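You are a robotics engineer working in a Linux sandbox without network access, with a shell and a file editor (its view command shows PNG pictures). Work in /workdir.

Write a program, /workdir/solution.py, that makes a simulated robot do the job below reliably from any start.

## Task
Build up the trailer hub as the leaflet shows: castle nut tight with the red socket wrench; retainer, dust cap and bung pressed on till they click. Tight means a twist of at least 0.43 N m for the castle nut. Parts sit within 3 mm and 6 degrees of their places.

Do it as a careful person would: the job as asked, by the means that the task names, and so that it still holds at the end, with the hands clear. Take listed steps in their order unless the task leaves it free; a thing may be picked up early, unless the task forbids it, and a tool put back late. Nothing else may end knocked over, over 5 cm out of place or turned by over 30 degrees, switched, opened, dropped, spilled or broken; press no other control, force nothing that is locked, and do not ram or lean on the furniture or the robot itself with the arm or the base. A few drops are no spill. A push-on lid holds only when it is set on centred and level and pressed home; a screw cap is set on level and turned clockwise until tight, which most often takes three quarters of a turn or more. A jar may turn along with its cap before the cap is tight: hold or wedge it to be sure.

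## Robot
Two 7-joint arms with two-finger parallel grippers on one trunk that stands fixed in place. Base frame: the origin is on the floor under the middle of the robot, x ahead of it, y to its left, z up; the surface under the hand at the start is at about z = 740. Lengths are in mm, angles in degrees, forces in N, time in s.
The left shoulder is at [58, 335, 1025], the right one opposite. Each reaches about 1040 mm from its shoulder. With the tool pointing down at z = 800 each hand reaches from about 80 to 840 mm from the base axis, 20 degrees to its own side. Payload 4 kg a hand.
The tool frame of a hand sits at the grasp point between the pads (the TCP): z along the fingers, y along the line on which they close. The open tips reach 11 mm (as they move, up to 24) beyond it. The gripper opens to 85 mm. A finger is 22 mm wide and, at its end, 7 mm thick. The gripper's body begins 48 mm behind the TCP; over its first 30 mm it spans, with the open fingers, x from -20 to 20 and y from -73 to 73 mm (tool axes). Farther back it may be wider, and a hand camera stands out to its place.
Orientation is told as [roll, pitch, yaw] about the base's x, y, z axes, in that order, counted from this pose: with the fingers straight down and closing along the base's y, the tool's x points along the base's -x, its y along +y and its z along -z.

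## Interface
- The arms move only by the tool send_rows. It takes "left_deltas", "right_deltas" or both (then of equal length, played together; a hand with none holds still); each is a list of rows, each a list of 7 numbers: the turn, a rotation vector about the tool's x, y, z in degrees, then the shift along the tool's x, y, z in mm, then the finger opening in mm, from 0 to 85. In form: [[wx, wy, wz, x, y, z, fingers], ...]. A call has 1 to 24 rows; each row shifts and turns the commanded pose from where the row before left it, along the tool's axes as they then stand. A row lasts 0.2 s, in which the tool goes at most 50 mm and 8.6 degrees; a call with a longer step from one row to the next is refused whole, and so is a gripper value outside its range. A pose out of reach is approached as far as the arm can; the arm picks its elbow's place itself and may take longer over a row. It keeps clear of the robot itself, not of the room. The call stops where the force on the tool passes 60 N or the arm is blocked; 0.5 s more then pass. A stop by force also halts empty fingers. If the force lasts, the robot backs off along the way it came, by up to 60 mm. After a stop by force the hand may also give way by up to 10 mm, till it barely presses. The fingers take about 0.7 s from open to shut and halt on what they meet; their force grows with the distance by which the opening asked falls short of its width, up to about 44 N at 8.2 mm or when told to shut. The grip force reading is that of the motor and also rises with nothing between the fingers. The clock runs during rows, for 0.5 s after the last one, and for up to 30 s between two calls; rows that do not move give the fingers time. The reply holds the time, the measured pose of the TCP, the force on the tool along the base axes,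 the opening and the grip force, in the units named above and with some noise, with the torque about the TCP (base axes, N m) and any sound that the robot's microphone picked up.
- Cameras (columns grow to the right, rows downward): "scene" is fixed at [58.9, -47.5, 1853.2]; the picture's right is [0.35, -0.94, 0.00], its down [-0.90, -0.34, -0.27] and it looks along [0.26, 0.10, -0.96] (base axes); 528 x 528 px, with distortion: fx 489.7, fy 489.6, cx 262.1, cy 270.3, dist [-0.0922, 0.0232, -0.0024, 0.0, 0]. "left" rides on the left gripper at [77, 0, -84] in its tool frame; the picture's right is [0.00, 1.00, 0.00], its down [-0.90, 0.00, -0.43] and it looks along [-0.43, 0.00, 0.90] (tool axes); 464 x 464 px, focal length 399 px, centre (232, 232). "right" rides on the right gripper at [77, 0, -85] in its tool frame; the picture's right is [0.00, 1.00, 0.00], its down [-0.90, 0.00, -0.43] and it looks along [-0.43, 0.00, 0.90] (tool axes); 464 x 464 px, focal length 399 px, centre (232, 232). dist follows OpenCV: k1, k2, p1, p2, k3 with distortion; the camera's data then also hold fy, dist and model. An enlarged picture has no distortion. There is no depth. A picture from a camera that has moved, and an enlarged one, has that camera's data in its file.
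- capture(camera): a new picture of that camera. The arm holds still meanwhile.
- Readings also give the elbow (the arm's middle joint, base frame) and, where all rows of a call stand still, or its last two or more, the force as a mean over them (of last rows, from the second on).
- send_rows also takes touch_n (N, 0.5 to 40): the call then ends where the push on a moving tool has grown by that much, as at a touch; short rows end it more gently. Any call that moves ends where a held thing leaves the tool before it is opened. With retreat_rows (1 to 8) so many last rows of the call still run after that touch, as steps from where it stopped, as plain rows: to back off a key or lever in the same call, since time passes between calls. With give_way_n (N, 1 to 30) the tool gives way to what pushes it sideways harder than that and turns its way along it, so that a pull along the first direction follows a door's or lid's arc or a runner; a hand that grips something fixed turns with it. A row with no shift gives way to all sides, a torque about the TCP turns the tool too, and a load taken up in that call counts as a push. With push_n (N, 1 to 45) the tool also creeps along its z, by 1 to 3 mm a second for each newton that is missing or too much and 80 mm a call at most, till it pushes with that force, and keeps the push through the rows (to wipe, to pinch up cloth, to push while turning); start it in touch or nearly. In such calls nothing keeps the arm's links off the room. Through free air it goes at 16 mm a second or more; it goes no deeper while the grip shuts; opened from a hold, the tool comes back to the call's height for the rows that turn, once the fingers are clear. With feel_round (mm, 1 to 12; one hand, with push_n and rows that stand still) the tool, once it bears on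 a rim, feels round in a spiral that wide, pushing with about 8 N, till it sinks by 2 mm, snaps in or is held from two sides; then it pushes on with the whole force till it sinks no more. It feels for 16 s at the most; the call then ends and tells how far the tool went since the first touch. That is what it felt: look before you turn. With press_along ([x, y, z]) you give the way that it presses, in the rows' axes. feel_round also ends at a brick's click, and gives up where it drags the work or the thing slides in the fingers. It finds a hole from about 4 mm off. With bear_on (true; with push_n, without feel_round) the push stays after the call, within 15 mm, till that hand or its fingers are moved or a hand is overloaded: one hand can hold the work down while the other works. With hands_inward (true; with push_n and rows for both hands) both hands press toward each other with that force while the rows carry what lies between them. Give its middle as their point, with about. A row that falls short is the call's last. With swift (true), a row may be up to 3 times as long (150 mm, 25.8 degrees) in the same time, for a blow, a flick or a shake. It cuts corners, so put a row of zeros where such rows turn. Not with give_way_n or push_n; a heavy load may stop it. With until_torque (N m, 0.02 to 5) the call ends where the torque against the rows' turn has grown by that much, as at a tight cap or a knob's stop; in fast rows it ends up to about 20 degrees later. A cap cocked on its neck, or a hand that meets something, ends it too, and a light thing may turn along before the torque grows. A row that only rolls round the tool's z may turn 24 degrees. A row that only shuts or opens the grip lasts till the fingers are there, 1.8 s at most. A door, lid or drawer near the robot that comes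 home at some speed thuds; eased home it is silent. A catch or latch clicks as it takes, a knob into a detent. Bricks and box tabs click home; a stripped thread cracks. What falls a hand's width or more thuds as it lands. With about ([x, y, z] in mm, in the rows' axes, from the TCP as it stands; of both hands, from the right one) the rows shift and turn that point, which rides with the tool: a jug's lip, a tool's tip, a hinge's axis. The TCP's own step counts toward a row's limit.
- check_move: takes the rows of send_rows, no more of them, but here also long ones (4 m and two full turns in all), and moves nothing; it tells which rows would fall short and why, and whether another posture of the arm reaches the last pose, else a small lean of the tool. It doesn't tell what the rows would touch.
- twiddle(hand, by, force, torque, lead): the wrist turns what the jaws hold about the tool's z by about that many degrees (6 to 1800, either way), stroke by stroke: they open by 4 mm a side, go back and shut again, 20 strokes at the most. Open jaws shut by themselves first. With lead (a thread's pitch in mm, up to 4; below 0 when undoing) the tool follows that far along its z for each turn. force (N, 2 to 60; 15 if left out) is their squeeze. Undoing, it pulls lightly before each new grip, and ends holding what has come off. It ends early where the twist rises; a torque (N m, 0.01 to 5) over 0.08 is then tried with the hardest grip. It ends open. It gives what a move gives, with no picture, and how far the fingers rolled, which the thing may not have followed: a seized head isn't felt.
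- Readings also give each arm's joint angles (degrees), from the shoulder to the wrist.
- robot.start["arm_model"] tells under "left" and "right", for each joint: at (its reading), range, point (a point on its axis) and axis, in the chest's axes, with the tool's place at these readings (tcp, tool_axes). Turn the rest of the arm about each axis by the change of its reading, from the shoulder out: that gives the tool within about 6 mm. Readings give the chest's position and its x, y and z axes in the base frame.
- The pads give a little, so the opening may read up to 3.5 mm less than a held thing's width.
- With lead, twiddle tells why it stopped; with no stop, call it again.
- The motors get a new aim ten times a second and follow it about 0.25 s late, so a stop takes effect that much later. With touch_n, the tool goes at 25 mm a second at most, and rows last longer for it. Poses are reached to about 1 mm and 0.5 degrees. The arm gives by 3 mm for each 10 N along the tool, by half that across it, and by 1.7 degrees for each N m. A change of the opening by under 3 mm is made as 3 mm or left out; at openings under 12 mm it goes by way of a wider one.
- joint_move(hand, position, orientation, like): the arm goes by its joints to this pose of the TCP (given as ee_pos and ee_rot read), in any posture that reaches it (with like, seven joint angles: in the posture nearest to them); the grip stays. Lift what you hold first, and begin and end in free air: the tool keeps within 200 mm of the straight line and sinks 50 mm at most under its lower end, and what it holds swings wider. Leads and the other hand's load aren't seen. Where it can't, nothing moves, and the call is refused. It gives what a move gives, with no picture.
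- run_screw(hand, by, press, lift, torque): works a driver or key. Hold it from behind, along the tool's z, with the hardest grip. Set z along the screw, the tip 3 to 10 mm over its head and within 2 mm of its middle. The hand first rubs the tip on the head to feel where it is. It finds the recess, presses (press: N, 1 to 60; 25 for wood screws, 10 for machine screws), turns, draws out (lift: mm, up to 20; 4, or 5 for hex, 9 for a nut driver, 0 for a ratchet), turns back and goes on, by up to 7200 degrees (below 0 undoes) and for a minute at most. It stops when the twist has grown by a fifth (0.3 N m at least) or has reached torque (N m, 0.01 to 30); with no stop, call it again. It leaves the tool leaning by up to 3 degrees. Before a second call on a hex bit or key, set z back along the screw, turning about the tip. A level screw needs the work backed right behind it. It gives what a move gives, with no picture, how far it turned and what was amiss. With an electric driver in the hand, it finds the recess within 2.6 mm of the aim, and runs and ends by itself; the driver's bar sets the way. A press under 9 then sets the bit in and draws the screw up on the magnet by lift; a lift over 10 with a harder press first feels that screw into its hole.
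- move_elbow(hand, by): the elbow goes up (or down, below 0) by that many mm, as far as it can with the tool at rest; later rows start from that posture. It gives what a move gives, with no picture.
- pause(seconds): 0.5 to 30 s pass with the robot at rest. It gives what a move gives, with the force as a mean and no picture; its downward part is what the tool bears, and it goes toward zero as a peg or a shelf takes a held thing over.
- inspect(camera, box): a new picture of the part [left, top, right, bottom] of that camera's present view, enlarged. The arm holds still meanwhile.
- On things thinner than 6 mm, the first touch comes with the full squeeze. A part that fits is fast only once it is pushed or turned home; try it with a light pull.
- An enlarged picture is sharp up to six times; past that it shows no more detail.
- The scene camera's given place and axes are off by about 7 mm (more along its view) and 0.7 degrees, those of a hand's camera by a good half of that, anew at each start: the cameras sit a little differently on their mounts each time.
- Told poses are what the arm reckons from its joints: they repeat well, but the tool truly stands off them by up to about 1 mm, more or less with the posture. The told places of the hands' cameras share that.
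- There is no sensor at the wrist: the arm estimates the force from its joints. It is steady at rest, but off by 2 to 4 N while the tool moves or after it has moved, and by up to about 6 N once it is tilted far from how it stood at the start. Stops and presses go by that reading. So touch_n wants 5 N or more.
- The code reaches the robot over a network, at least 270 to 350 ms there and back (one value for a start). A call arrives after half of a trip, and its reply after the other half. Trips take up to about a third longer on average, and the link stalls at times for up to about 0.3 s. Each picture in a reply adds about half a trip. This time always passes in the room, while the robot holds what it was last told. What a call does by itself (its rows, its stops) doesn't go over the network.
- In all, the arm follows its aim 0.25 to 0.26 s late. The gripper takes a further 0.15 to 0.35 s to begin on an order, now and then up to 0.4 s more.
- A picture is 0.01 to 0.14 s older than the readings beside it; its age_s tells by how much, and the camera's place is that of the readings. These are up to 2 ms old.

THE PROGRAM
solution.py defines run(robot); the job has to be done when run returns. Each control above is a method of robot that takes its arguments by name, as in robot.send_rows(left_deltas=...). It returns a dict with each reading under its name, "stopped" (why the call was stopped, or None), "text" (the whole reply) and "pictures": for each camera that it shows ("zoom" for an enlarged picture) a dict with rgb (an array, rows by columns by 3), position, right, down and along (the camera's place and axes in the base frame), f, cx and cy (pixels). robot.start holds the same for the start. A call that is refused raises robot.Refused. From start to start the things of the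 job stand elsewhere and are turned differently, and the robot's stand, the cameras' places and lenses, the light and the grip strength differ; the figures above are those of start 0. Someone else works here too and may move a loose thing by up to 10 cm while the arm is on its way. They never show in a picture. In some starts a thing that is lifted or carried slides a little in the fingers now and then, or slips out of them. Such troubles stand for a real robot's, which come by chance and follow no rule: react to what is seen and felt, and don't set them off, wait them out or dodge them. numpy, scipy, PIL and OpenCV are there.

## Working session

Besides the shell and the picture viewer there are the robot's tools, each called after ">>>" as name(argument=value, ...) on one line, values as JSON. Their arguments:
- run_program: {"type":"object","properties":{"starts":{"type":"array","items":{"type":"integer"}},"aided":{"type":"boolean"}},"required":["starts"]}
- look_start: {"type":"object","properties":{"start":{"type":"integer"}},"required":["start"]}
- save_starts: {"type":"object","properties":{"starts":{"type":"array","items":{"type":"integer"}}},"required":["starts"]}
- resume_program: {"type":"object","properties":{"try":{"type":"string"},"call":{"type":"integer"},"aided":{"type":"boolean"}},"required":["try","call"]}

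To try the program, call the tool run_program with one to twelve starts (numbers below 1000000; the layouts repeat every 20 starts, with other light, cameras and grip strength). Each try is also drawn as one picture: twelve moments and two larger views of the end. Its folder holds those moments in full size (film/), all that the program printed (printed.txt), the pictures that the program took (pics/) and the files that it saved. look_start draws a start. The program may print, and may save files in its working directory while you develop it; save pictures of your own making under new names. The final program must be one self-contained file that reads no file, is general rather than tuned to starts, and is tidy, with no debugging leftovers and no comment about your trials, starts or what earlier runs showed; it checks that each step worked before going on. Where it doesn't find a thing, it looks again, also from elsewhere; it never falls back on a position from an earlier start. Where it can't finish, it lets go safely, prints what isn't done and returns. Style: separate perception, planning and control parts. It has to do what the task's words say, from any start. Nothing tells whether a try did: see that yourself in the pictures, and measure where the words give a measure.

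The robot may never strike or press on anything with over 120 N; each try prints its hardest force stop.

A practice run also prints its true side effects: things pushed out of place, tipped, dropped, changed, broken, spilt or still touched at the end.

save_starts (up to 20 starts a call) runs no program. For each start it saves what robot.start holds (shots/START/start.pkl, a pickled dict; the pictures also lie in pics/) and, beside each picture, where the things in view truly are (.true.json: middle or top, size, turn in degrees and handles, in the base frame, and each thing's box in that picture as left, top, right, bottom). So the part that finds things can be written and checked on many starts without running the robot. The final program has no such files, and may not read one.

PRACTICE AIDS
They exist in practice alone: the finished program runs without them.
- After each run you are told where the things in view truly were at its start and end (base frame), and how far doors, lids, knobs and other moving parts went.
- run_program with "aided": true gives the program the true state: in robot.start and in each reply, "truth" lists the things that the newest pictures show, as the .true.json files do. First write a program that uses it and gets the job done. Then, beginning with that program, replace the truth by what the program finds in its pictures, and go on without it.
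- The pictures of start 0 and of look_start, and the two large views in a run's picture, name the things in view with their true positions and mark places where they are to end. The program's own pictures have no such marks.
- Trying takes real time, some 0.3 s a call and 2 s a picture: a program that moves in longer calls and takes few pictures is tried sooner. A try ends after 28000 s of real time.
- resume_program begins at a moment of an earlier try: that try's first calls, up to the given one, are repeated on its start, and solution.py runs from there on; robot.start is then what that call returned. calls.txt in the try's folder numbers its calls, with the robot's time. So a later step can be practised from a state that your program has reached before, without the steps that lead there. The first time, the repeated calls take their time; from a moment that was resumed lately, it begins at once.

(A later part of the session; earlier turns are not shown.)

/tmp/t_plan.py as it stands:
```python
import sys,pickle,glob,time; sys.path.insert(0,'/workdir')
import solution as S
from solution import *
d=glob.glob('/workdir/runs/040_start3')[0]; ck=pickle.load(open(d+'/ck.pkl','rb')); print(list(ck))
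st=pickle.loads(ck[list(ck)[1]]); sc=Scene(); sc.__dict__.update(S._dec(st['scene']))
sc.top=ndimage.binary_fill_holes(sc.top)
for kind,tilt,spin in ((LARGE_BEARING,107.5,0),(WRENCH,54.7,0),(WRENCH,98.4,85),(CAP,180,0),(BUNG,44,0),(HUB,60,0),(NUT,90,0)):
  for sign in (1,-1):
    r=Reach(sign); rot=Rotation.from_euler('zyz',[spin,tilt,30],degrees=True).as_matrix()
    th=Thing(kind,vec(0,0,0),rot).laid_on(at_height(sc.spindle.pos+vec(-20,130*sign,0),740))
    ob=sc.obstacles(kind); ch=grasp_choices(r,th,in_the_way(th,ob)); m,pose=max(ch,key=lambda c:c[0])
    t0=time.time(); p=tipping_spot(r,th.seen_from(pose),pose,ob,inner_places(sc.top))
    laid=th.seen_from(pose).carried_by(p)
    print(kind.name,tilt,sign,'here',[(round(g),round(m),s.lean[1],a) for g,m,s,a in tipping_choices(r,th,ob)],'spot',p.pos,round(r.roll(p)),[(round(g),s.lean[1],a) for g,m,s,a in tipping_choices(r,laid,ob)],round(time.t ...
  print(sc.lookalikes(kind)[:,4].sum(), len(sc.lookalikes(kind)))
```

```bash
cd /workdir; sed -i 's/list(ck)\[1\]/list(ck)[0]/' /tmp/t_plan.py; OMP_NUM_THREADS=1 python3 /tmp/t_plan.py
```

```text
['fit_grease_seal']
large bearing 107.5 1 here [(-30, -45, 54.0, -95), (-26, -36, -41.0, 95)] spot [618.1 343.7 774.6] 270 [(39, 54.0, -95), (38, -41.0, 95)] 0.6
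large bearing 107.5 -1 here [] spot [ 436.8 -448.1  774.6] 89 [(47, 54.0, -95), (42, -41.0, 95)] 0.5
453.0 461
red socket wrench 54.7 1 here [(-30, -45, 54.0, -54.699999999999996)] spot [620.3 404.7 780.7] 272 [(66, 54.0, -54.69999999999999)] 0.2
red socket wrench 54.7 -1 here [] spot [ 618.  -320.5  780.7] 272 [(62, 54.0, -54.699999999999996)] 0.3
422.0 456
red socket wrench 98.4 1 here [(-30, -45, 54.0, -95), (-30, -40, -41.0, 95)] spot [620.8 401.4 774.2] 272 [(53, 54.0, -95), (53, -41.0, 95)] 0.3
red socket wrench 98.4 -1 here [] spot [ 580.7 -390.7  774.2] 88 [(49, 54.0, -95), (39, -41.0, 95)] 0.5
422.0 456
dust cap 180 1 here [(-24, -36, -31.0, 85), (-35, -44, -31.0, 85), (-37, -43, -31.0, 85), (-42, -45, -31.0, 85), (-50, -50, -31.0, 85), (-56, -59, -31.0, 85), (-56, -62, -31.0, 85), (-52, -61, -31.0, 85), (-49, -61, -31.0, 85), (-35, -47, -31.0, 85), (-24, -33, -31.0, 85), (-27, -33, -31.0, 85), (-34, -37, -31.0, 85), (-41, -41, -31.0, 85), (-38, -41, -31.0, 85), (-45, -51, -31.0, 85), (-43, -52, -31.0, 85), (-44, -56, -31.0, 85)] spot [618.  348.  770.8] 90 [(18, -31.0, 85), (27, -31.0, 85), (43, -31.0, 85), (41, -31.0, 85), (35, -31.0, 85), (30, -31.0, 85), (11, -31.0, 85), (-10, -31.0, 85), (-2, -31.0, 85), (14, -31.0, 85), (26, -31.0, 85), (38, -31.0, 85), (41, -31.0, 85), (22, -31.0, 85)] 3.5
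dust cap 180 -1 here [(-44, -56, -31.0, 85), (-43, -52, -31.0, 85), (-45, -51, -31.0, 85), (-37, -40, -31.0, 85), (-30, -30, -31.0, 85), (-22, -25, -31.0, 85), (-20, -26, -31.0, 85), (-15, -24, -31.0, 85), (-11, -23, -31.0, 85), (-20, -32, -31.0, 85), (-21, -30, -31.0, 85), (-18, -24, -31.0, 85), (-13, -16, -31.0, 85), (-2, -2, -31.0, 85), (-5, -8, -31.0, 85), (-8, -14, -31.0, 85), (-3, -12, -31.0, 85), (1, -11, -31.0, 85)] spot [ 438.  -372.   770.8] 270 [(12, -31.0, 85), (21, -31.0, 85), (21, -31.0, 85), (20, -31.0, 85), (28, -31.0, 85), (37, -31.0, 85), (45, -31.0, 85), (50, -31.0, 85), (43, -31.0, 85), (16, -31.0, 85), (14, -31.0, 85), (15, -31.0, 85), (14, -31.0, 85), (22, -31.0, 85), (39, -31.0, 85), (59, -31.0, 85), (50, -31.0, 85), (36, -31.0, 85)] 3.5
452.0 461
rubber bung 44 1 here [(-25, -40, 44.0, -44.0)] spot [618.1 277.4 767.6] 270 [(40, 43.999999999999986, -43.999999999999986)] 0.3
rubber bung 44 -1 here [] spot [ 437.9 -373.4  767.6] 270 [(56, 44.0, -44.0)] 0.3
428.0 462
hub casting 60 1 here [(4, -10, 54.0, -59.99999999999999), (-4, -14, -5.999999999999993, 59.99999999999999)] spot [431.2 184.4 800.6] 273 [(59, 54.0, -59.99999999999999), (44, -5.999999999999993, 59.99999999999999)] 0.4
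hub casting 60 -1 here [] spot [ 434.1 -428.4  800.6] 87 [(53, 54.0, -59.99999999999999), (73, -5.999999999999993, 59.99999999999999)] 0.2
420.0 457
castle nut 90 1 here [(-25, -40, 54.0, -90.0), (-25, -35, -36.0, 90.0)] spot [618.  347.5 767.8] 270 [(40, 54.0, -90.0), (38, -36.0, 90.0)] 0.6
castle nut 90 -1 here [] spot [ 437.9 -444.5  767.8] 90 [(47, 54.0, -90.0), (45, -36.0, 90.0)] 0.6
428.0 463
```

>>> run_program(starts=[2,5,6,10,11,12,13,14,15,16,17,18], aided=true)

```text
start 2: the program ran to its end; ended at 1250 s after 605 calls; force stops 0; side effects: none; picture: runs/041_start2/film.png
truly, at the start (base frame, mm): grease seal middle [420.0, 236.0, 744.0], turned -170.0 degrees; large bearing middle [283.0, 174.0, 747.0], turned 13.0 degrees; hub casting middle [425.0, 386.0, 775.0], turned -27.0 degrees; small bearing middle [291.0, 406.0, 747.0], turned 40.0 degrees; spindle washer middle [320.0, -90.0, 760.0], turned -90.0 degrees; castle nut middle [402.0, -62.0, 747.0], turned 33.0 degrees; nut retainer middle [269.0, -192.0, 746.0], turned -75.0 degrees; dust cap middle [303.0, -290.0, 759.0], turned 9.0 degrees; rubber bung middle [481.0, -131.0, 747.0], turned -53.0 degrees; red socket wrench middle [495.0, -286.0, 779.0], turned -102.0 degrees
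truly, at the end (base frame, mm): hub casting middle [430.0, 50.0, 825.0], turned 0.0 degrees; dust cap middle [430.0, 50.0, 875.0], turned 103.0 degrees; rubber bung middle [430.0, 50.0, 896.0], turned -43.0 degrees; red socket wrench middle [495.0, -287.0, 779.0], turned -104.0 degrees
The hub is built up.

start 5: the program ran to its end; ended at 227 s after 110 calls; force stops 1, the hardest at 72 N; side effects: none; picture: runs/041_start5/film.png
truly, at the start (base frame, mm): grease seal middle [305.0, 168.0, 744.0], turned -99.0 degrees; large bearing middle [272.0, 343.0, 747.0], turned 162.0 degrees; hub casting middle [459.0, 186.0, 775.0], turned 55.0 degrees; small bearing middle [350.0, 325.0, 747.0], turned -85.0 degrees; spindle washer middle [320.0, -140.0, 760.0], turned -90.0 degrees; castle nut middle [580.0, 5.0, 747.0], turned 58.0 degrees; nut retainer middle [471.0, -163.0, 746.0], turned 110.0 degrees; dust cap middle [299.0, -274.0, 759.0], turned -4.0 degrees; rubber bung middle [544.0, -67.0, 747.0], turned 47.0 degrees; red socket wrench middle [564.0, -317.0, 779.0], turned -89.0 degrees; trailer hub leaflet middle [744.0, 8.0, 873.0], turned -85.0 degrees
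truly, at the end (base frame, mm): grease seal middle [430.0, 0.0, 794.0], turned -106.0 degrees; large bearing middle [272.0, 343.0, 747.0], turned 162.0 degrees; hub casting middle [459.0, 186.0, 775.0], turned 55.0 degrees; small bearing middle [350.0, 325.0, 747.0], turned -85.0 degrees; spindle washer middle [320.0, -140.0, 760.0], turned -90.0 degrees; castle nut middle [580.0, 5.0, 747.0], turned 58.0 degrees; nut retainer middle [471.0, -163.0, 746.0], turned 110.0 degrees; dust cap middle [299.0, -274.0, 759.0], turned -4.0 degrees; rubber bung middle [544.0, -67.0, 747.0], turned 47.0 degrees; red socket wrench middle [564.0, -317.0, 779.0], turned -89.0 degrees
Stopped: the right arm doesn't get to [272. 343. 960.]. Not done: fit the large bearing; fit the hub casting; fit the small bearing; fit the spindle washer; fit the castle nut; tighten the castle nut and put the wrench back; fit the nut retainer; fit the dust cap; fit the rubber bung.

start 6: the program ran to its end; ended at 1146 s after 566 calls; force stops 1, the hardest at 60 N; side effects: none; picture: runs/041_start6/film.png
truly, at the start (base frame, mm): grease seal middle [368.0, 46.0, 744.0], turned -139.0 degrees; large bearing middle [483.0, 178.0, 747.0], turned -71.0 degrees; hub casting middle [525.0, 337.0, 775.0], turned 174.0 degrees; small bearing middle [414.0, 161.0, 747.0], turned 64.0 degrees; spindle washer middle [420.0, -90.0, 760.0], turned -90.0 degrees; castle nut middle [595.0, -128.0, 747.0], turned -70.0 degrees; nut retainer middle [389.0, -249.0, 746.0], turned 130.0 degrees; dust cap middle [482.0, -233.0, 759.0], turned -149.0 degrees; rubber bung middle [354.0, -122.0, 747.0], turned 136.0 degrees; red socket wrench middle [637.0, -283.0, 779.0], turned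 -97.0 degrees
truly, at the end (base frame, mm): hub casting middle [530.0, 50.0, 825.0], turned 177.0 degrees; castle nut middle [530.0, 50.0, 866.0], turned 64.0 degrees; dust cap middle [530.0, 50.0, 875.0], turned -123.0 degrees; rubber bung middle [530.0, 50.0, 896.0], turned 150.0 degrees; red socket wrench middle [636.0, -285.0, 779.0], turned -98.0 degrees
The hub is built up.

start 10: the program ran to its end; ended at 1024 s after 488 calls; force stops 0; side effects: none; picture: runs/041_start10/film.png
truly, at the start (base frame, mm): grease seal middle [572.0, 166.0, 744.0], turned 101.0 degrees; large bearing middle [270.0, 80.0, 747.0], turned 68.0 degrees; hub casting middle [380.0, 277.0, 775.0], turned -78.0 degrees; small bearing middle [283.0, 156.0, 747.0], turned -166.0 degrees; spindle washer middle [320.0, -40.0, 760.0], turned -90.0 degrees; castle nut middle [438.0, -166.0, 747.0], turned 151.0 degrees; nut retainer middle [299.0, -250.0, 746.0], turned -102.0 degrees; dust cap middle [528.0, -9.0, 759.0], turned -69.0 degrees; rubber bung middle [461.0, -98.0, 747.0], turned 83.0 degrees; red socket wrench middle [563.0, -202.0, 779.0], turned -89.0 degrees
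truly, at the end (base frame, mm): grease seal middle [430.0, 100.0, 794.0], turned 19.0 degrees; hub casting middle [430.0, 100.0, 825.0], turned -100.0 degrees; small bearing middle [430.0, 100.0, 847.0], turned 125.0 degrees; spindle washer middle [431.0, 100.0, 857.0], turned -118.0 degrees; castle nut middle [430.0, 100.0, 866.0], turned -159.0 degrees; nut retainer middle [299.0, -250.0, 746.0], turned -102.0 degrees; dust cap middle [528.0, -9.0, 759.0], turned -69.0 degrees; rubber bung middle [461.0, -98.0, 747.0], turned 83.0 degrees
Stopped: 0.010000000000000009 is not a number from 0.02 to 5. Not done: tighten the castle nut and put the wrench back; fit the nut retainer; fit the dust cap; fit the rubber bung.

start 11: the program ran to its end; ended at 1099 s after 541 calls; force stops 0; side effects: none; picture: runs/041_start11/film.png
truly, at the start (base frame, mm): grease seal middle [412.0, 87.0, 744.0], turned -69.0 degrees; large bearing middle [461.0, 203.0, 747.0], turned -106.0 degrees; hub casting middle [682.0, 248.0, 775.0], turned 178.0 degrees; small bearing middle [549.0, 336.0, 747.0], turned -60.0 degrees; spindle washer middle [470.0, -140.0, 760.0], turned -90.0 degrees; castle nut middle [653.0, -280.0, 747.0], turned -138.0 degrees; nut retainer middle [422.0, -1.0, 746.0], turned -35.0 degrees; dust cap middle [622.0, -138.0, 759.0], turned 18.0 degrees; rubber bung middle [491.0, 45.0, 747.0], turned 106.0 degrees; red socket wrench middle [569.0, -262.0, 779.0], turned -86.0 degrees
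truly, at the end (base frame, mm): hub casting middle [580.0, 0.0, 825.0], turned 177.0 degrees; spindle washer middle [580.0, -1.0, 857.0], turned -106.0 degrees; nut retainer middle [580.0, 0.0, 871.0], turned -54.0 degrees; dust cap middle [580.0, 0.0, 875.0], turned 133.0 degrees; rubber bung middle [580.0, 0.0, 896.0], turned -44.0 degrees; red socket wrench middle [571.0, -262.0, 779.0], turned -79.0 degrees
The hub is built up.

start 12: the program ran to its end; ended at 1212 s after 602 calls; force stops 0; side effects: none; picture: runs/041_start12/film.png
truly, at the start (base frame, mm): grease seal middle [516.0, 313.0, 744.0], turned 94.0 degrees; large bearing middle [345.0, 93.0, 747.0], turned -172.0 degrees; hub casting middle [538.0, 497.0, 775.0], turned 84.0 degrees; small bearing middle [319.0, 322.0, 747.0], turned -125.0 degrees; spindle washer middle [370.0, 10.0, 760.0], turned -90.0 degrees; castle nut middle [470.0, -136.0, 747.0], turned -129.0 degrees; nut retainer middle [442.0, -47.0, 746.0], turned 40.0 degrees; dust cap middle [583.0, 48.0, 759.0], turned 121.0 degrees; rubber bung middle [529.0, -57.0, 747.0], turned -55.0 degrees; red socket wrench middle [503.0, -239.0, 779.0], turned -90.0 degrees
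truly, at the end (base frame, mm): hub casting middle [480.0, 150.0, 825.0], turned 88.0 degrees; castle nut middle [480.0, 150.0, 866.0], turned -92.0 degrees; nut retainer middle [480.0, 150.0, 871.0], turned 112.0 degrees; dust cap middle [480.0, 150.0, 875.0], turned 3.0 degrees; rubber bung middle [480.0, 150.0, 897.0], turned -36.0 degrees; red socket wrench middle [503.0, -239.0, 779.0], turned -83.0 degrees
The hub is built up.

start 13: the program ran to its end; ended at 1409 s after 713 calls; force stops 0; side effects: none; picture: runs/041_start13/film.png
truly, at the start (base frame, mm): grease seal middle [354.0, -20.0, 744.0], turned -143.0 degrees; large bearing middle [438.0, 411.0, 747.0], turned -18.0 degrees; hub casting middle [572.0, 277.0, 775.0], turned 147.0 degrees; small bearing middle [502.0, 145.0, 747.0], turned -29.0 degrees; spindle washer middle [420.0, -140.0, 760.0], turned -90.0 degrees; castle nut middle [677.0, -172.0, 747.0], turned -158.0 degrees; nut retainer middle [661.0, -234.0, 746.0], turned 21.0 degrees; dust cap middle [662.0, 19.0, 759.0], turned -164.0 degrees; rubber bung middle [554.0, -123.0, 747.0], turned -49.0 degrees; red socket wrench middle [488.0, -362.0, 779.0], turned -89.0 degrees
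truly, at the end (base frame, mm): hub casting middle [530.0, 0.0, 825.0], turned 175.0 degrees; spindle washer middle [530.0, 0.0, 857.0], turned -51.0 degrees; dust cap middle [530.0, 0.0, 875.0], turned -159.0 degrees; rubber bung middle [530.0, 0.0, 897.0], turned 83.0 degrees; red socket wrench middle [487.0, -364.0, 779.0], turned -80.0 degrees
The hub is built up.

start 14: the program ran to its end; ended at 1106 s after 540 calls; force stops 0; side effects: none; picture: runs/041_start14/film.png
truly, at the start (base frame, mm): grease seal middle [338.0, 186.0, 744.0], turned 111.0 degrees; large bearing middle [389.0, 264.0, 747.0], turned -82.0 degrees; hub casting middle [522.0, 335.0, 775.0], turned -10.0 degrees; small bearing middle [375.0, 504.0, 747.0], turned -94.0 degrees; spindle washer middle [370.0, -40.0, 760.0], turned -90.0 degrees; castle nut middle [565.0, 56.0, 747.0], turned 16.0 degrees; nut retainer middle [523.0, -29.0, 746.0], turned 0.0 degrees; dust cap middle [343.0, 79.0, 759.0], turned -4.0 degrees; rubber bung middle [519.0, -83.0, 747.0], turned -55.0 degrees; red socket wrench middle [482.0, -251.0, 779.0], turned -65.0 degrees
truly, at the end (base frame, mm): hub casting middle [480.0, 100.0, 825.0], turned -1.0 degrees; small bearing middle [480.0, 100.0, 848.0], turned -159.0 degrees; spindle washer middle [480.0, 100.0, 857.0], turned -107.0 degrees; castle nut middle [480.0, 100.0, 866.0], turned 121.0 degrees; nut retainer middle [480.0, 100.0, 871.0], turned 103.0 degrees; dust cap middle [480.0, 100.0, 875.0], turned -113.0 degrees; rubber bung middle [480.0, 100.0, 897.0], turned -37.0 degrees; red socket wrench middle [482.0, -250.0, 779.0], turned -57.0 degrees
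The hub is built up.

start 15: the program ran to its end; ended at 1226 s after 602 calls; force stops 0; side effects: none; picture: runs/041_start15/film.png
truly, at the start (base frame, mm): grease seal middle [416.0, 154.0, 744.0], turned 1.0 degrees; large bearing middle [385.0, 282.0, 747.0], turned -136.0 degrees; hub casting middle [590.0, 240.0, 775.0], turned 95.0 degrees; small bearing middle [353.0, 476.0, 747.0], turned -23.0 degrees; spindle washer middle [370.0, -90.0, 760.0], turned -90.0 degrees; castle nut middle [365.0, -233.0, 747.0], turned 46.0 degrees; nut retainer middle [505.0, -117.0, 746.0], turned -70.0 degrees; dust cap middle [366.0, -390.0, 759.0], turned 178.0 degrees; rubber bung middle [547.0, -259.0, 747.0], turned 128.0 degrees; red socket wrench middle [613.0, -191.0, 779.0], turned -80.0 degrees
truly, at the end (base frame, mm): hub casting middle [480.0, 50.0, 825.0], turned 90.0 degrees; castle nut middle [480.0, 50.0, 866.0], turned -170.0 degrees; nut retainer middle [480.0, 50.0, 871.0], turned -43.0 degrees; dust cap middle [480.0, 50.0, 875.0], turned -127.0 degrees; rubber bung middle [480.0, 50.0, 897.0], turned 164.0 degrees
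The hub is built up.

start 16: the program ran to its end; ended at 1214 s after 590 calls; force stops 0; side effects: none; picture: runs/041_start16/film.png
truly, at the start (base frame, mm): grease seal middle [461.0, 157.0, 744.0], turned 108.0 degrees; large bearing middle [262.0, 162.0, 747.0], turned -128.0 degrees; hub casting middle [492.0, 336.0, 775.0], turned -25.0 degrees; small bearing middle [263.0, 368.0, 747.0], turned -81.0 degrees; spindle washer middle [320.0, -140.0, 760.0], turned -90.0 degrees; castle nut middle [281.0, -14.0, 747.0], turned -105.0 degrees; nut retainer middle [316.0, -261.0, 746.0], turned 87.0 degrees; dust cap middle [437.0, -168.0, 759.0], turned -93.0 degrees; rubber bung middle [530.0, -109.0, 747.0], turned 42.0 degrees; red socket wrench middle [478.0, -280.0, 779.0], turned -80.0 degrees; trailer hub leaflet middle [737.0, -18.0, 873.0], turned -104.0 degrees
truly, at the end (base frame, mm): hub casting middle [430.0, 0.0, 825.0], turned -2.0 degrees; small bearing middle [430.0, 0.0, 848.0], turned -115.0 degrees; spindle washer middle [430.0, -1.0, 857.0], turned -95.0 degrees; castle nut middle [430.0, 0.0, 866.0], turned 114.0 degrees; dust cap middle [430.0, 0.0, 875.0], turned -5.0 degrees; rubber bung middle [430.0, 0.0, 896.0], turned 139.0 degrees; red socket wrench middle [479.0, -279.0, 779.0], turned -72.0 degrees
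The hub is built up.

start 17: the program ran to its end; ended at 1155 s after 572 calls; force stops 0; side effects: none; picture: runs/041_start17/film.png
truly, at the start (base frame, mm): grease seal middle [318.0, 99.0, 744.0], turned -26.0 degrees; large bearing middle [323.0, 188.0, 747.0], turned 45.0 degrees; hub casting middle [439.0, 455.0, 775.0], turned 152.0 degrees; small bearing middle [580.0, 125.0, 747.0], turned 93.0 degrees; spindle washer middle [370.0, -140.0, 760.0], turned -90.0 degrees; castle nut middle [303.0, -259.0, 747.0], turned -131.0 degrees; nut retainer middle [468.0, -177.0, 746.0], turned -20.0 degrees; dust cap middle [488.0, 138.0, 759.0], turned 115.0 degrees; rubber bung middle [572.0, -132.0, 747.0], turned -128.0 degrees; red socket wrench middle [557.0, -301.0, 779.0], turned -109.0 degrees
truly, at the end (base frame, mm): hub casting middle [480.0, 0.0, 825.0], turned 86.0 degrees; castle nut middle [480.0, 0.0, 866.0], turned -1.0 degrees; nut retainer middle [480.0, 0.0, 871.0], turned -5.0 degrees; dust cap middle [480.0, 0.0, 875.0], turned 86.0 degrees; rubber bung middle [480.0, 0.0, 896.0], turned -111.0 degrees; red socket wrench middle [557.0, -302.0, 779.0], turned -110.0 degrees
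The hub is built up.

start 18: the program ran to its end; ended at 1093 s after 544 calls; force stops 0; side effects: none; picture: runs/041_start18/film.png
truly, at the start (base frame, mm): grease seal middle [299.0, 479.0, 744.0], turned -147.0 degrees; large bearing middle [494.0, 236.0, 747.0], turned -153.0 degrees; hub casting middle [486.0, 393.0, 775.0], turned -80.0 degrees; small bearing middle [283.0, 103.0, 747.0], turned 3.0 degrees; spindle washer middle [320.0, -40.0, 760.0], turned -90.0 degrees; castle nut middle [519.0, -125.0, 747.0], turned 104.0 degrees; nut retainer middle [314.0, -116.0, 746.0], turned 91.0 degrees; dust cap middle [277.0, 31.0, 759.0], turned 81.0 degrees; rubber bung middle [502.0, -4.0, 747.0], turned 123.0 degrees; red socket wrench middle [456.0, -158.0, 779.0], turned -81.0 degrees
truly, at the end (base frame, mm): hub casting middle [430.0, 100.0, 825.0], turned -93.0 degrees; nut retainer middle [430.0, 100.0, 871.0], turned 66.0 degrees; dust cap middle [430.0, 100.0, 875.0], turned 11.0 degrees; rubber bung middle [430.0, 100.0, 896.0], turned -124.0 degrees
The hub is built up.
```

```bash
cd /workdir; cat runs/041_start5/dbg.txt | cut -c1-220; grep -c SLIPPED runs/041_*/dbg.txt
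```

```text
   0 == find the spindle
  36 survey [('spindl', 1.0), ('dust c', 0.97), ('castle', 0.96), ('red so', 0.94), ('grease', 0.92), ('rubber', 0.89), ('hub ca', 0.88), ('nut re', 0.86), ('small ', 0.71), ('large ', 0.65)]
  70 survey [('spindl', 0.99), ('dust c', 0.96), ('castle', 0.64), ('red so', 0.96), ('grease', 0.91), ('rubber', 0.95), ('hub ca', 0.86), ('nut re', 0.85), ('small ', 0.69), ('large ', 0.61)]
 100    calib [ 1.1 -2.5 -3.  -0.2 -0.6  0.2  1.3  3.2 -0.4] [0.98, 0.95, 0.87, 0.96, 1.0, 1.0] [array([0., 0.]), array([0.2, 0.1]), array([ 0.2, -0.1])]
 100 axis right [430.8   0.5 740. ] -0.55
 130    calib [ 3.3 -3.1  8.  -0.1 -0.   0.1  0.6 -0.3  0.5] [0.91, 0.98, 0.86, 1.0, 1.0, 1.0] [array([ 0. , -0.1]), array([-0.,  0.]), array([-0.1, -0.1])]
 130 axis left [431.3   0.2 740. ] -0.05
 130 == fit the grease seal
 130   grasp left [302.3 171.9 740. ] roll 180 lean 0.0 aside 0 gap 41
 134   grasp left [307.  168.2 740. ] roll 180 lean 0.0 aside 0 gap 36
 145   close 0.85 e(1.6 0.3 0.0 t0) moved [-0.4  0.2  0. ]
 150   gripped [-0.2 -0.1  0.3] 39.1 [ 1.6 -1.6  1. ]
 152   carry [785, 785, 785, 785, 795, 805, 810, 810, 829, 893, 930, 930, 930, 930]
 156    held [-0.7 -0.1  0.7] 0.76 swung [ 0.1 -0.1 -0. ] 0.9 ang 1.6
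 156   hold 0.9 [ 0.1 -0.1 -0. ] e(1.1 -0.4 0.3 t0)
 165   lowered 75.1 [  0.3  -0.8 -73.9] [ 2.3 -0.4 -0.8]
 170   seen 0.74 over seat 3.9 tilt 0 e(1.1 1.0 -0.6 t4)
 186    stop [426.2   4.3 823.4] [ 1.7  0.5 -0.4] stopped in row 1 (left hand): the force on the tool passed its limit at 72 N (the readings
 186    pressed [426.2   4.3 823.4] [ 1.7  0.5 -0.4] 36.0 False
 190   left -0.1
 193   seen 0.79 over seat -0.5 tilt 0 e(1.4 0.3 -0.0 t0)
 193 == fit the large bearing
 193   grasp right [272.2 344.  740. ] roll 230 lean 0.0 aside 0 gap 30
 206   grasp right [272.2 343.5 740. ] roll 240 lean 0.0 aside 0 gap 35
 209    posture [292.2 352.4 958.9] [272.2 343.5 960. ] [ 75.5  59.6  -1.3  26.4  12.   86.2 -54.4]
 214    posture [267.5 321.3 971.7] [272.2 343.5 960. ] [ 77.1  54.    1.9  35.4   8.2  85.6 -63. ]
 219    posture [264.7 318.4 973.6] [272.2 343.5 960. ] [ 77.1  53.4   1.2  36.1   8.9  85.6 -64.4]
 222 Traceback (most recent call last):
  File "solution.py", line 1976, in run
    steps[0][1]()
    ~~~~~~~~~~~^^
  File "solution.py", line 2046, in g
    return f(job, *a, **k)
  File "solution.py", line 1887, in fit
    self.put_on(kind)
    ~~~~~~~~~~~^^^^^^
  File "solution.py", line 1819, in put_on
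    self.take(kind)
    ~~~~~~~~~^^^^^^
  File "solution.py", line 1681, in take
    if not self.try_grasp(thing, pose):
           ~~~~~~~~~~~~~~^^^^^^^^^^^^^
  File "solution.py", line 1647, in try_grasp
    arm.travel(arm.reach.eased(above) or above)
    ~~~~~~~~~~^^^^^^^^^^^^^^^^^^^^^^^^^^^^^^^^^
  File "solution.py", line 1295, in travel
    raise Trouble(f"the {self.side} arm doesn't get to {np.round(target.pos)}")
<run_path>.Trouble: the right arm doesn't get to [272. 343. 960.]

runs/041_start10/dbg.txt:0
runs/041_start11/dbg.txt:0
runs/041_start12/dbg.txt:0
runs/041_start13/dbg.txt:0
runs/041_start14/dbg.txt:0
runs/041_start15/dbg.txt:3
runs/041_start16/dbg.txt:1
runs/041_start17/dbg.txt:0
runs/041_start18/dbg.txt:0
runs/041_start2/dbg.txt:3
runs/041_start5/dbg.txt:0
runs/041_start6/dbg.txt:0
```

View /workdir/runs/041_start5/film.png

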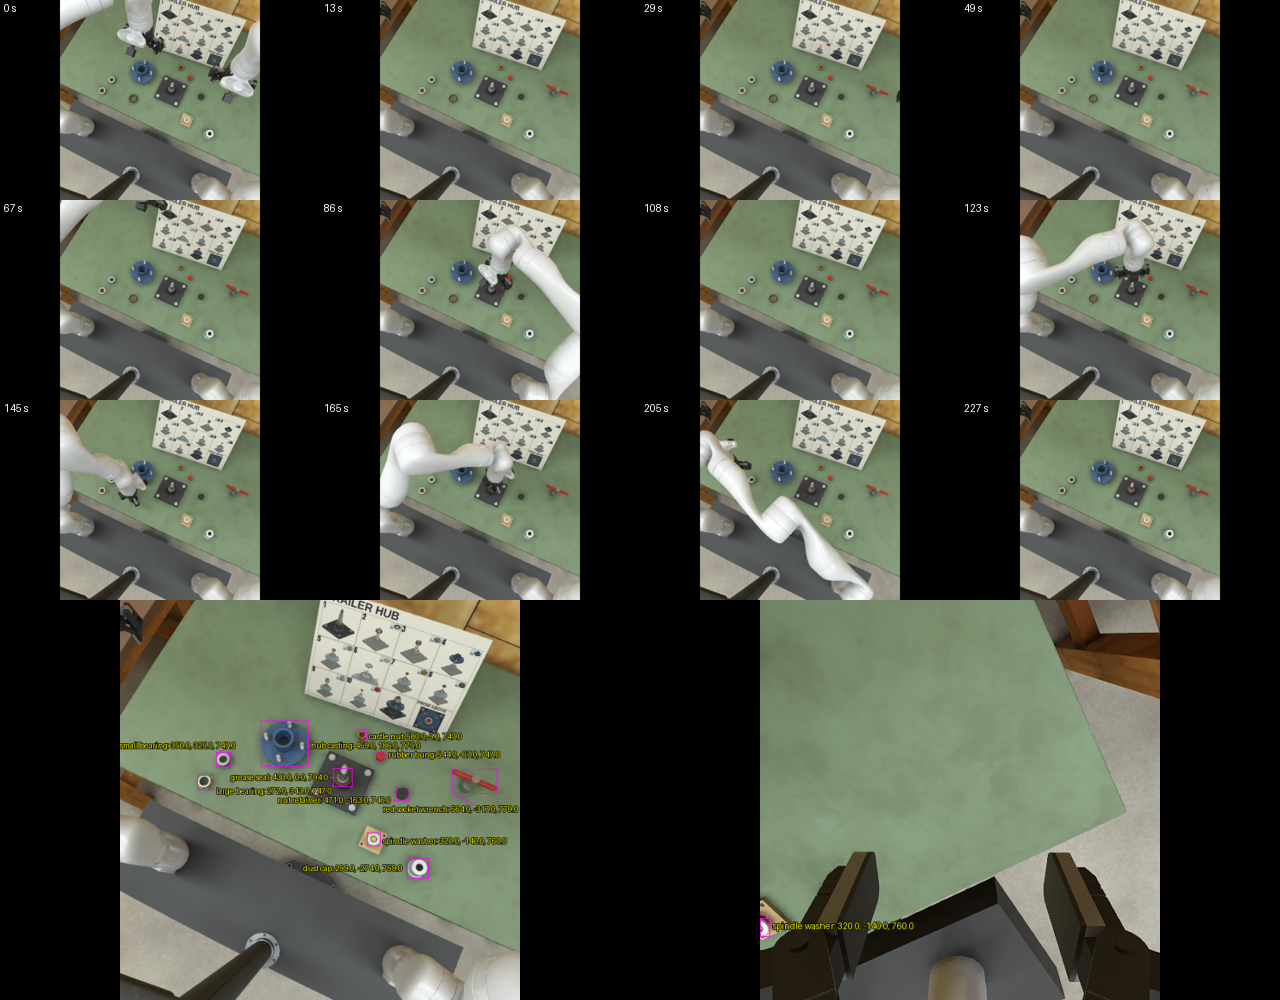

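```bash
cd /workdir; for s in 2 15 16; do echo "--- $s"; grep -n -A22 SLIPPED runs/041_start$s/dbg.txt | cut -c1-170 | grep -v "held\b" ; done | head -190
```

```text
--- 2
60: 357   SLIPPED [451.5 269.7 794.3] 0.0
61- 362     fits [(0.78, 1.08, 0, 740), (0.63, 1.09, 0, 740), (0.63, 1.09, 0, 740), (0.61, 1.06, 0, 741), (0.21, 0.56, 39, 740)]
62- 362   fallen? [455.8 315.8 750. ] 1.08 0 740 e(-0.3 0.4 0.5 t0)
63- 362   grasp left [459.7 313.4 740. ] roll 180 lean 0.0 aside 0 gap 119
64- 374   close 1.0 e(0.4 0.2 0.5 t0) moved [ 0.7 -0.2  0. ]
65- 379   gripped [-0.2 -0.3  0.3] 38.8 [ 0.7 -1.5  1.3]
66- 381   carry [795, 795, 795, 795, 795, 795, 795, 815, 875, 875, 915, 935, 935, 935]
68- 385   hold 0.89 [ 0.4  0.2 -0.6] e(0.3 -0.8 -0.2 t0)
69- 395   lowered 112.8 [  0.4  -0.3 -36.2] [ 1.1 -1.7  0.2]
70- 399   seen 0.92 over seat 11.0 tilt 0 e(-0.4 -0.6 -0.5 t0)
71- 418    pressed [430.1  49.9 881.1] [-2.5  1.1 45.4] 17.7 False
73- 421   left 1.0
74- 424   seen 0.82 over seat 0.8 tilt 0 e(-0.3 -0.5 0.3 t1)
75- 424 == fit the spindle washer
76- 424   grasp left [320.4 -94.5 758. ] roll 180 lean 0.0 aside 0 gap 48
77- 428   grasp left [319.5 -90.4 758. ] roll 180 lean 0.0 aside 0 gap 46
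78- 437   close 1.0 e(-0.2 -0.7 0.0 t0) moved [ 0.3 -0.3  0. ]
79- 446   gripped [ 0.1 -0.   0.2] 32.8 [ 0.3 -2.  -0.6]
80- 448   carry [810, 810, 810, 815, 832, 863, 900, 900, 905, 914, 930, 930, 930, 930]
82- 451   hold 0.99 [-0.3  0.  -0.2] e(-0.3 -0.6 -0.2 t0)
--
165: 979   SLIPPED [ 392.9 -161.7  810.4] 16.0
166- 984     fits [(0.57, 0.87, 0, 740), (0.53, 0.83, 0, 740), (0.15, 0.49, 17, 740), (0.13, 0.46, 14, 740), (0.01, 0.31, 124, 740)]
167- 984   fallen? [404.9 -65.9 750. ] 0.87 0 740 e(-0.2 -1.0 -0.0 y0 t0)
168- 984   grasp right [ 408.8 -106.   740. ] roll 166 lean 0.0 aside 0 gap 16
169- 998   close 0.99 e(0.4 -1.0 -0.0 y-0 t0) moved [0.6 0.  0. ]
170-1012   gripped [-0.3  0.8 -0.2] 34.9 [-1.1  0.6 -1.5]
171-1014   carry [805, 805, 805, 805, 805, 805, 805, 805, 805, 805, 805, 805, 805, 805]
173-1018   hold 0.92 [ 0.9  0.7 -0.6] e(0.8 -0.2 0.6 y-0 t0)
174-1023   set down 0.5 [-0.9  0.6 -3.1]
175-1029 == fit the nut retainer
176-1029   grasp left [ 268.3 -192.1  740. ] roll 180 lean 0.0 aside 0 gap 35
177-1039   grasp left [ 268.5 -191.9  740. ] roll 180 lean 0.0 aside 0 gap 35
178-1049   close 1.0 e(-0.5 -0.2 0.0 t0) moved [ 0.  -0.2  0. ]
179-1059   gripped [-0.1 -0.1 -0.2] 33.7 [-0.2  0.  -0.1]
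180-1060   carry [785, 785, 785, 785, 785, 785, 785, 785, 815, 870, 905, 930, 930, 930]
182-1066   hold 0.94 [0.1 0.7 0.2] e(-0.7 -0.7 -0.0 t0)
183-1072   lowered 126.1 [  0.1  -0.2 -22.9] [ 1.5 -2.3  0.4]
184-1076   seen 0.74 over seat 1.0 tilt 0 e(-0.2 -0.3 0.0 t0)
185-1087     ['heard: snap']
186-1087    pressed [429.6  48.8 900.6] [-3.1  2.6 34.1] 13.9 True
187-1089   left -0.6
--
196:1120   SLIPPED [ 424.7 -141.6  801.7] 32.5
197-1125     fits [(1.0, 1.3, 0, 740), (0.46, 0.87, 5, 740), (0.36, 0.75, 5, 741), (0.13, 0.47, 164, 740), (0.06, 0.38, 170, 740)]
198-1125   fallen? [ 427.8 -163.6  750. ] 1.3 0 740 e(-0.2 0.3 0.0 t0)
199-1125   grasp left [ 427.8 -163.7  740. ] roll 110 lean 0.0 aside 0 gap 30
200-1139   close 1.0 e(0.2 0.2 0.0 t0) moved [ 0.4 -0.1  0. ]
201-1145   gripped [0.3 0.3 0.1] 43.5 [ 1.4 -1.3  0.4]
202-1147   carry [800, 800, 800, 800, 800, 811, 880, 880, 910, 935, 940, 940, 940, 940]
204-1151   hold 0.95 [-0.5  1.  -0.3] e(0.3 -0.8 0.5 t0)
205-1161   lowered 117.5 [ -0.2  -0.4 -31.5] [ 0.7 -0.5  1.6]
206-1165   seen 0.99 over seat 1.0 tilt 0 e(-0.3 -0.4 -0.0 t0)
207-1178     ['heard: snap']
208-1178    pressed [429.5  49.7 918.2] [-3.2  4.1 24.6] 19.2 True
209-1181   left 0.1
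210-1184   seen 0.97 over seat -0.5 tilt 0 e(-0.3 -0.3 -0.5 t0)
211-1184 == fit the rubber bung
212-1184   grasp left [ 481.8 -133.1  740. ] roll 180 lean 0.0 aside 0 gap 35
213-1187   grasp left [ 480.4 -131.5  740. ] roll 180 lean 0.0 aside 0 gap 35
214-1197   close 0.99 e(0.0 -1.1 0.0 t0) moved [ 0.6 -0.6  0. ]
215-1208   gripped [ 0.5  0.2 -0. ] 25.2 [ 1.6 -0.6  0.6]
216-1209   carry [795, 795, 795, 795, 795, 832, 880, 880, 903, 950, 950, 950, 950, 950]
218-1213   hold 0.96 [-0.1  0.5  0.5] e(-0.5 -0.7 -0.2 t0)
--- 15
86: 490   SLIPPED [ 406.6 -204.2  790.5] 0.0
87- 496     fits [(0.55, 0.85, 0, 740), (0.55, 0.85, 0, 740), (0.35, 0.65, 180, 740), (0.34, 0.64, 180, 740), (0.33, 0.72, 179, 742)]
88- 496   fallen? [ 369.9 -227.4  750. ] 0.85 0 740 e(0.1 0.7 0.0 y1 t0)
89- 496   grasp left [ 370.1 -228.3  740. ] roll 201 lean 0.0 aside 0 gap 51
90- 509   close 0.95 e(0.1 0.4 0.0 y0 t0) moved [ 0.  -0.4  0. ]
91- 516   gripped [ 0.2 -0.1  0.3] 23.9 [-1.   0.4  2.3]
92- 517   carry [795, 795, 795, 795, 795, 795, 795, 795, 817, 886, 905, 921, 935, 935]
94- 523   hold 0.95 [ 1.7  0.3 -0.9] e(-0.9 1.2 0.8 y-0 t0)
95- 532   lowered 131.6 [ -0.5   1.  -17.4] [-1.4  0.1  3.1]
96- 543   started 130.2 [-3.7 -1.1 -1.2] 0.17
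97- 548   seen 0.94 over seat 10.1 tilt 0 e(-0.1 0.3 0.6 y-0 t0)
98- 550   seen 0.94 over seat 10.0 tilt 0 e(-0.1 0.3 0.5 y-0 t0)
99- 630    twiddle [480.   49.3 894.8] [-0.6 -0.8  0. ] 168.7 {'stopped': None, 'time': 630.5, 'fingers rolled': 940.0, 'strokes': 6}
100- 634   seen 0.96 over seat 5.5 tilt 0 e(0.1 0.3 1.0 y-1 t0)
101- 705    twiddle [480.1  49.9 892.1] [-1.   0.1  0. ] 20.5 {'stopped': 'the twist at the wrist rose to the torque asked for', 'time': 704.9, 'fingers rolled': 586.0, '
102- 708   seen 0.89 over seat 1.2 tilt 0 e(-0.4 0.0 -0.3 y-0 t0)
103- 708 == tighten the castle nut and put the wrench back
104- 710   seen 0.88 over seat 1.1 tilt 0 e(-0.4 0.0 -0.4 y-0 t0)
105- 710   grasp right [ 611.6 -190.1  740. ] roll 120 lean 0.0 aside 0 gap 58
106- 720   grasp right [ 611.3 -190.2  740. ] roll 123 lean 0.0 aside 0 gap 54
107- 728   close 0.98 e(-0.8 0.6 0.0 y-2 t0) moved [ 0.9 -0.2  0. ]
108- 737   gripped [0.2 0.2 0.2] 34.7 [ 1.9 -0.4  1.6]
--
111: 740   SLIPPED [ 631.8 -146.   805.6] 13.7
112- 747     fits [(0.65, 0.95, 0, 740), (0.65, 0.95, 0, 740), (0.12, 0.45, 22, 739), (0.03, 0.33, 12, 740), (-0.02, 0.28, 180, 740)]
113- 747   fallen? [ 606.6 -154.9  750. ] 0.95 0 740 e(-3.2 1.0 0.0 y-1 t0)
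114- 747   grasp right [ 621.8 -180.   740. ] roll 142 lean 0.0 aside 0 gap 64
115- 760   close 0.98 e(-1.5 0.3 0.0 y-1 t0) moved [ 1.8 -0.7  0. ]
116- 773   gripped [-0.   0.2 -0.3] 34.7 [ 0.8 -1.1  0.4]
117- 775   carry [805, 805, 805, 805, 805, 820, 873, 915, 915, 925, 935, 945, 945, 945]
119- 780   hold 0.93 [ 2.8  1.1 -0.8] e(-3.0 0.2 0.4 y-2 t0)
120- 785   lowered 135.1 [ -0.1   0.1 -13.9] [ 1.5 -0.7 -1.6]
122- 790   felt 121.1 [ -1.6  -0.3 -27.9] [ 0.8 -1.5 -1. ]
123- 800   turned -16.9 -0.06 0
124- 807   turned -35.9 -0.01 0
125- 814   turned -54.6 0.07 0
126- 822   turned -73.7 -0.15 0
127- 829   turned -92.8 -0.11 0
128- 836   turned -111.6 -0.08 0
129- 844   turned -130.6 -0.08 0
130- 851   turned -149.4 -0.09 0
131- 858   turned -168.4 -0.2 0
132- 865   turned -187.3 -0.05 0
133- 873   turned -206.4 -0.02 0
--
193:1093   SLIPPED [ 472.  -141.2  802.7] 4.3
194-1098     fits [(1.01, 1.31, 0, 740), (0.47, 0.89, 4, 741), (0.32, 0.71, 8, 741), (0.13, 0.46, 166, 740), (0.07, 0.39, 148, 740)]
195-1098   fallen? [ 468.4 -152.7  750. ] 1.31 0 740 e(-2.0 0.8 -0.0 t0)
196-1098   grasp right [ 470.  -154.2  740. ] roll 180 lean 0.0 aside 0 gap 37
197-1111   close 1.0 e(-0.9 -0.1 -0.0 t0) moved [ 1.1 -0.9  0. ]
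198-1122   gripped [-0.7 -0.7  0.3] 43.2 [-0.7 -0.4 -0.3]
199-1124   carry [800, 800, 800, 800, 800, 829, 885, 885, 910, 935, 940, 940, 940, 940]
201-1127   hold 0.88 [-0.  -1.  -0.5] e(-0.7 -0.2 0.4 t0)
202-1134   lowered 117.4 [  0.6  -0.3 -31.6] [-0.2 -0.8  0.8]
203-1139   seen 1.0 over seat 0.5 tilt 0 e(-0.7 -0.3 -0.5 t0)
204-1152     ['heard: snap']
205-1152    pressed [478.4  50.5 918.2] [-1.7 -2.8 20.7] 19.3 True
206-1155   left 0.1
207-1158   seen 0.98 over seat 0.3 tilt 0 e(-0.6 -0.4 0.3 t0)
208-1158 == fit the rubber bung
209-1158   grasp right [ 540.6 -259.5  740. ] roll 180 lean 0.0 aside 0 gap 33
210-1162   grasp right [ 545.1 -258.6  740. ] roll 180 lean 0.0 aside 0 gap 33
211-1172   close 0.99 e(-1.1 0.0 0.0 t0) moved [ 0.7 -0.4  0. ]
212-1179   gripped [0.1 0.2 0.3] 25.2 [-0.8  0.1  2.3]
213-1180   carry [795, 795, 795, 795, 795, 795, 795, 795, 796, 860, 880, 950, 950, 950]
215-1186   hold 1.0 [-0.1 -1.5  0.7] e(-1.0 0.2 0.2 t0)
--- 16
42: 290   SLIPPED [438.4 108.9 938.2] 43.5
43- 295     fits [(1.03, 1.33, 0, 740), (0.98, 1.28, 0, 740), (0.08, 0.4, 171, 740), (0.01, 0.31, 8, 740), (-0.05, 0.24, 15, 740)]
44- 295   fallen? [433.3 161.3 750. ] 1.33 0 740 e(-0.2 -0.5 -0.0 y0 t0)
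45- 295   grasp left [438.8 155.5 740. ] roll 202 lean 0.0 aside 0 gap 43
46- 311   close 0.86 e(0.5 -0.5 -0.0 y1 t0) moved [0.7 0.  0. ]
47- 325   gripped [ 0.2 -0.  -0.2] 56.3 [ 1.6  0.1 -0.6]
48- 326   carry [835, 845, 845, 885, 931, 970, 970, 970, 970, 970, 970, 970, 970, 970]
50- 329   hold 0.78 [ 0.   0.4 -0.8] e(0.6 0.3 0.3 y0 t0)
51- 343   lowered 51.0 [  0.3   0.1 -98. ] [-0.1 -0.4 -6.2]
52- 348   seen 0.91 over seat -0.9 tilt 0 e(0.4 0.1 -0.9 y0 t0)
53- 363    pressed [430.4  -0.4 881.9] [-3.8  1.4 15.6] 44.4 False
54- 366   left 0.1
55- 369   seen 0.91 over seat -1.0 tilt 0 e(0.7 -0.0 -1.0 y1 t0)
56- 369 == fit the small bearing
57- 369   grasp right [259.1 364.8 740. ] roll 180 lean 2.0 aside 0 gap 249
58- 383   grasp right [263.6 369.3 740. ] roll 180 lean 3.0 aside 0 gap 251
59- 394   close 0.95 e(-0.5 2.1 0.5 t0) moved [-1.1  0.7  0. ]
60- 400   gripped [-0.2  0.2  0.3] 38.9 [ 0.2 -2.1 -1.5]
61- 401   carry [795, 795, 795, 795, 795, 795, 795, 795, 795, 795, 845, 905, 934, 935]
63- 409   hold 0.89 [ 0.  -0.9 -0.1] e(-0.1 2.9 0.7 t1)
64- 419   lowered 111.8 [ -0.    0.9 -37.2] [ 1.6 -1.7  0.1]
```

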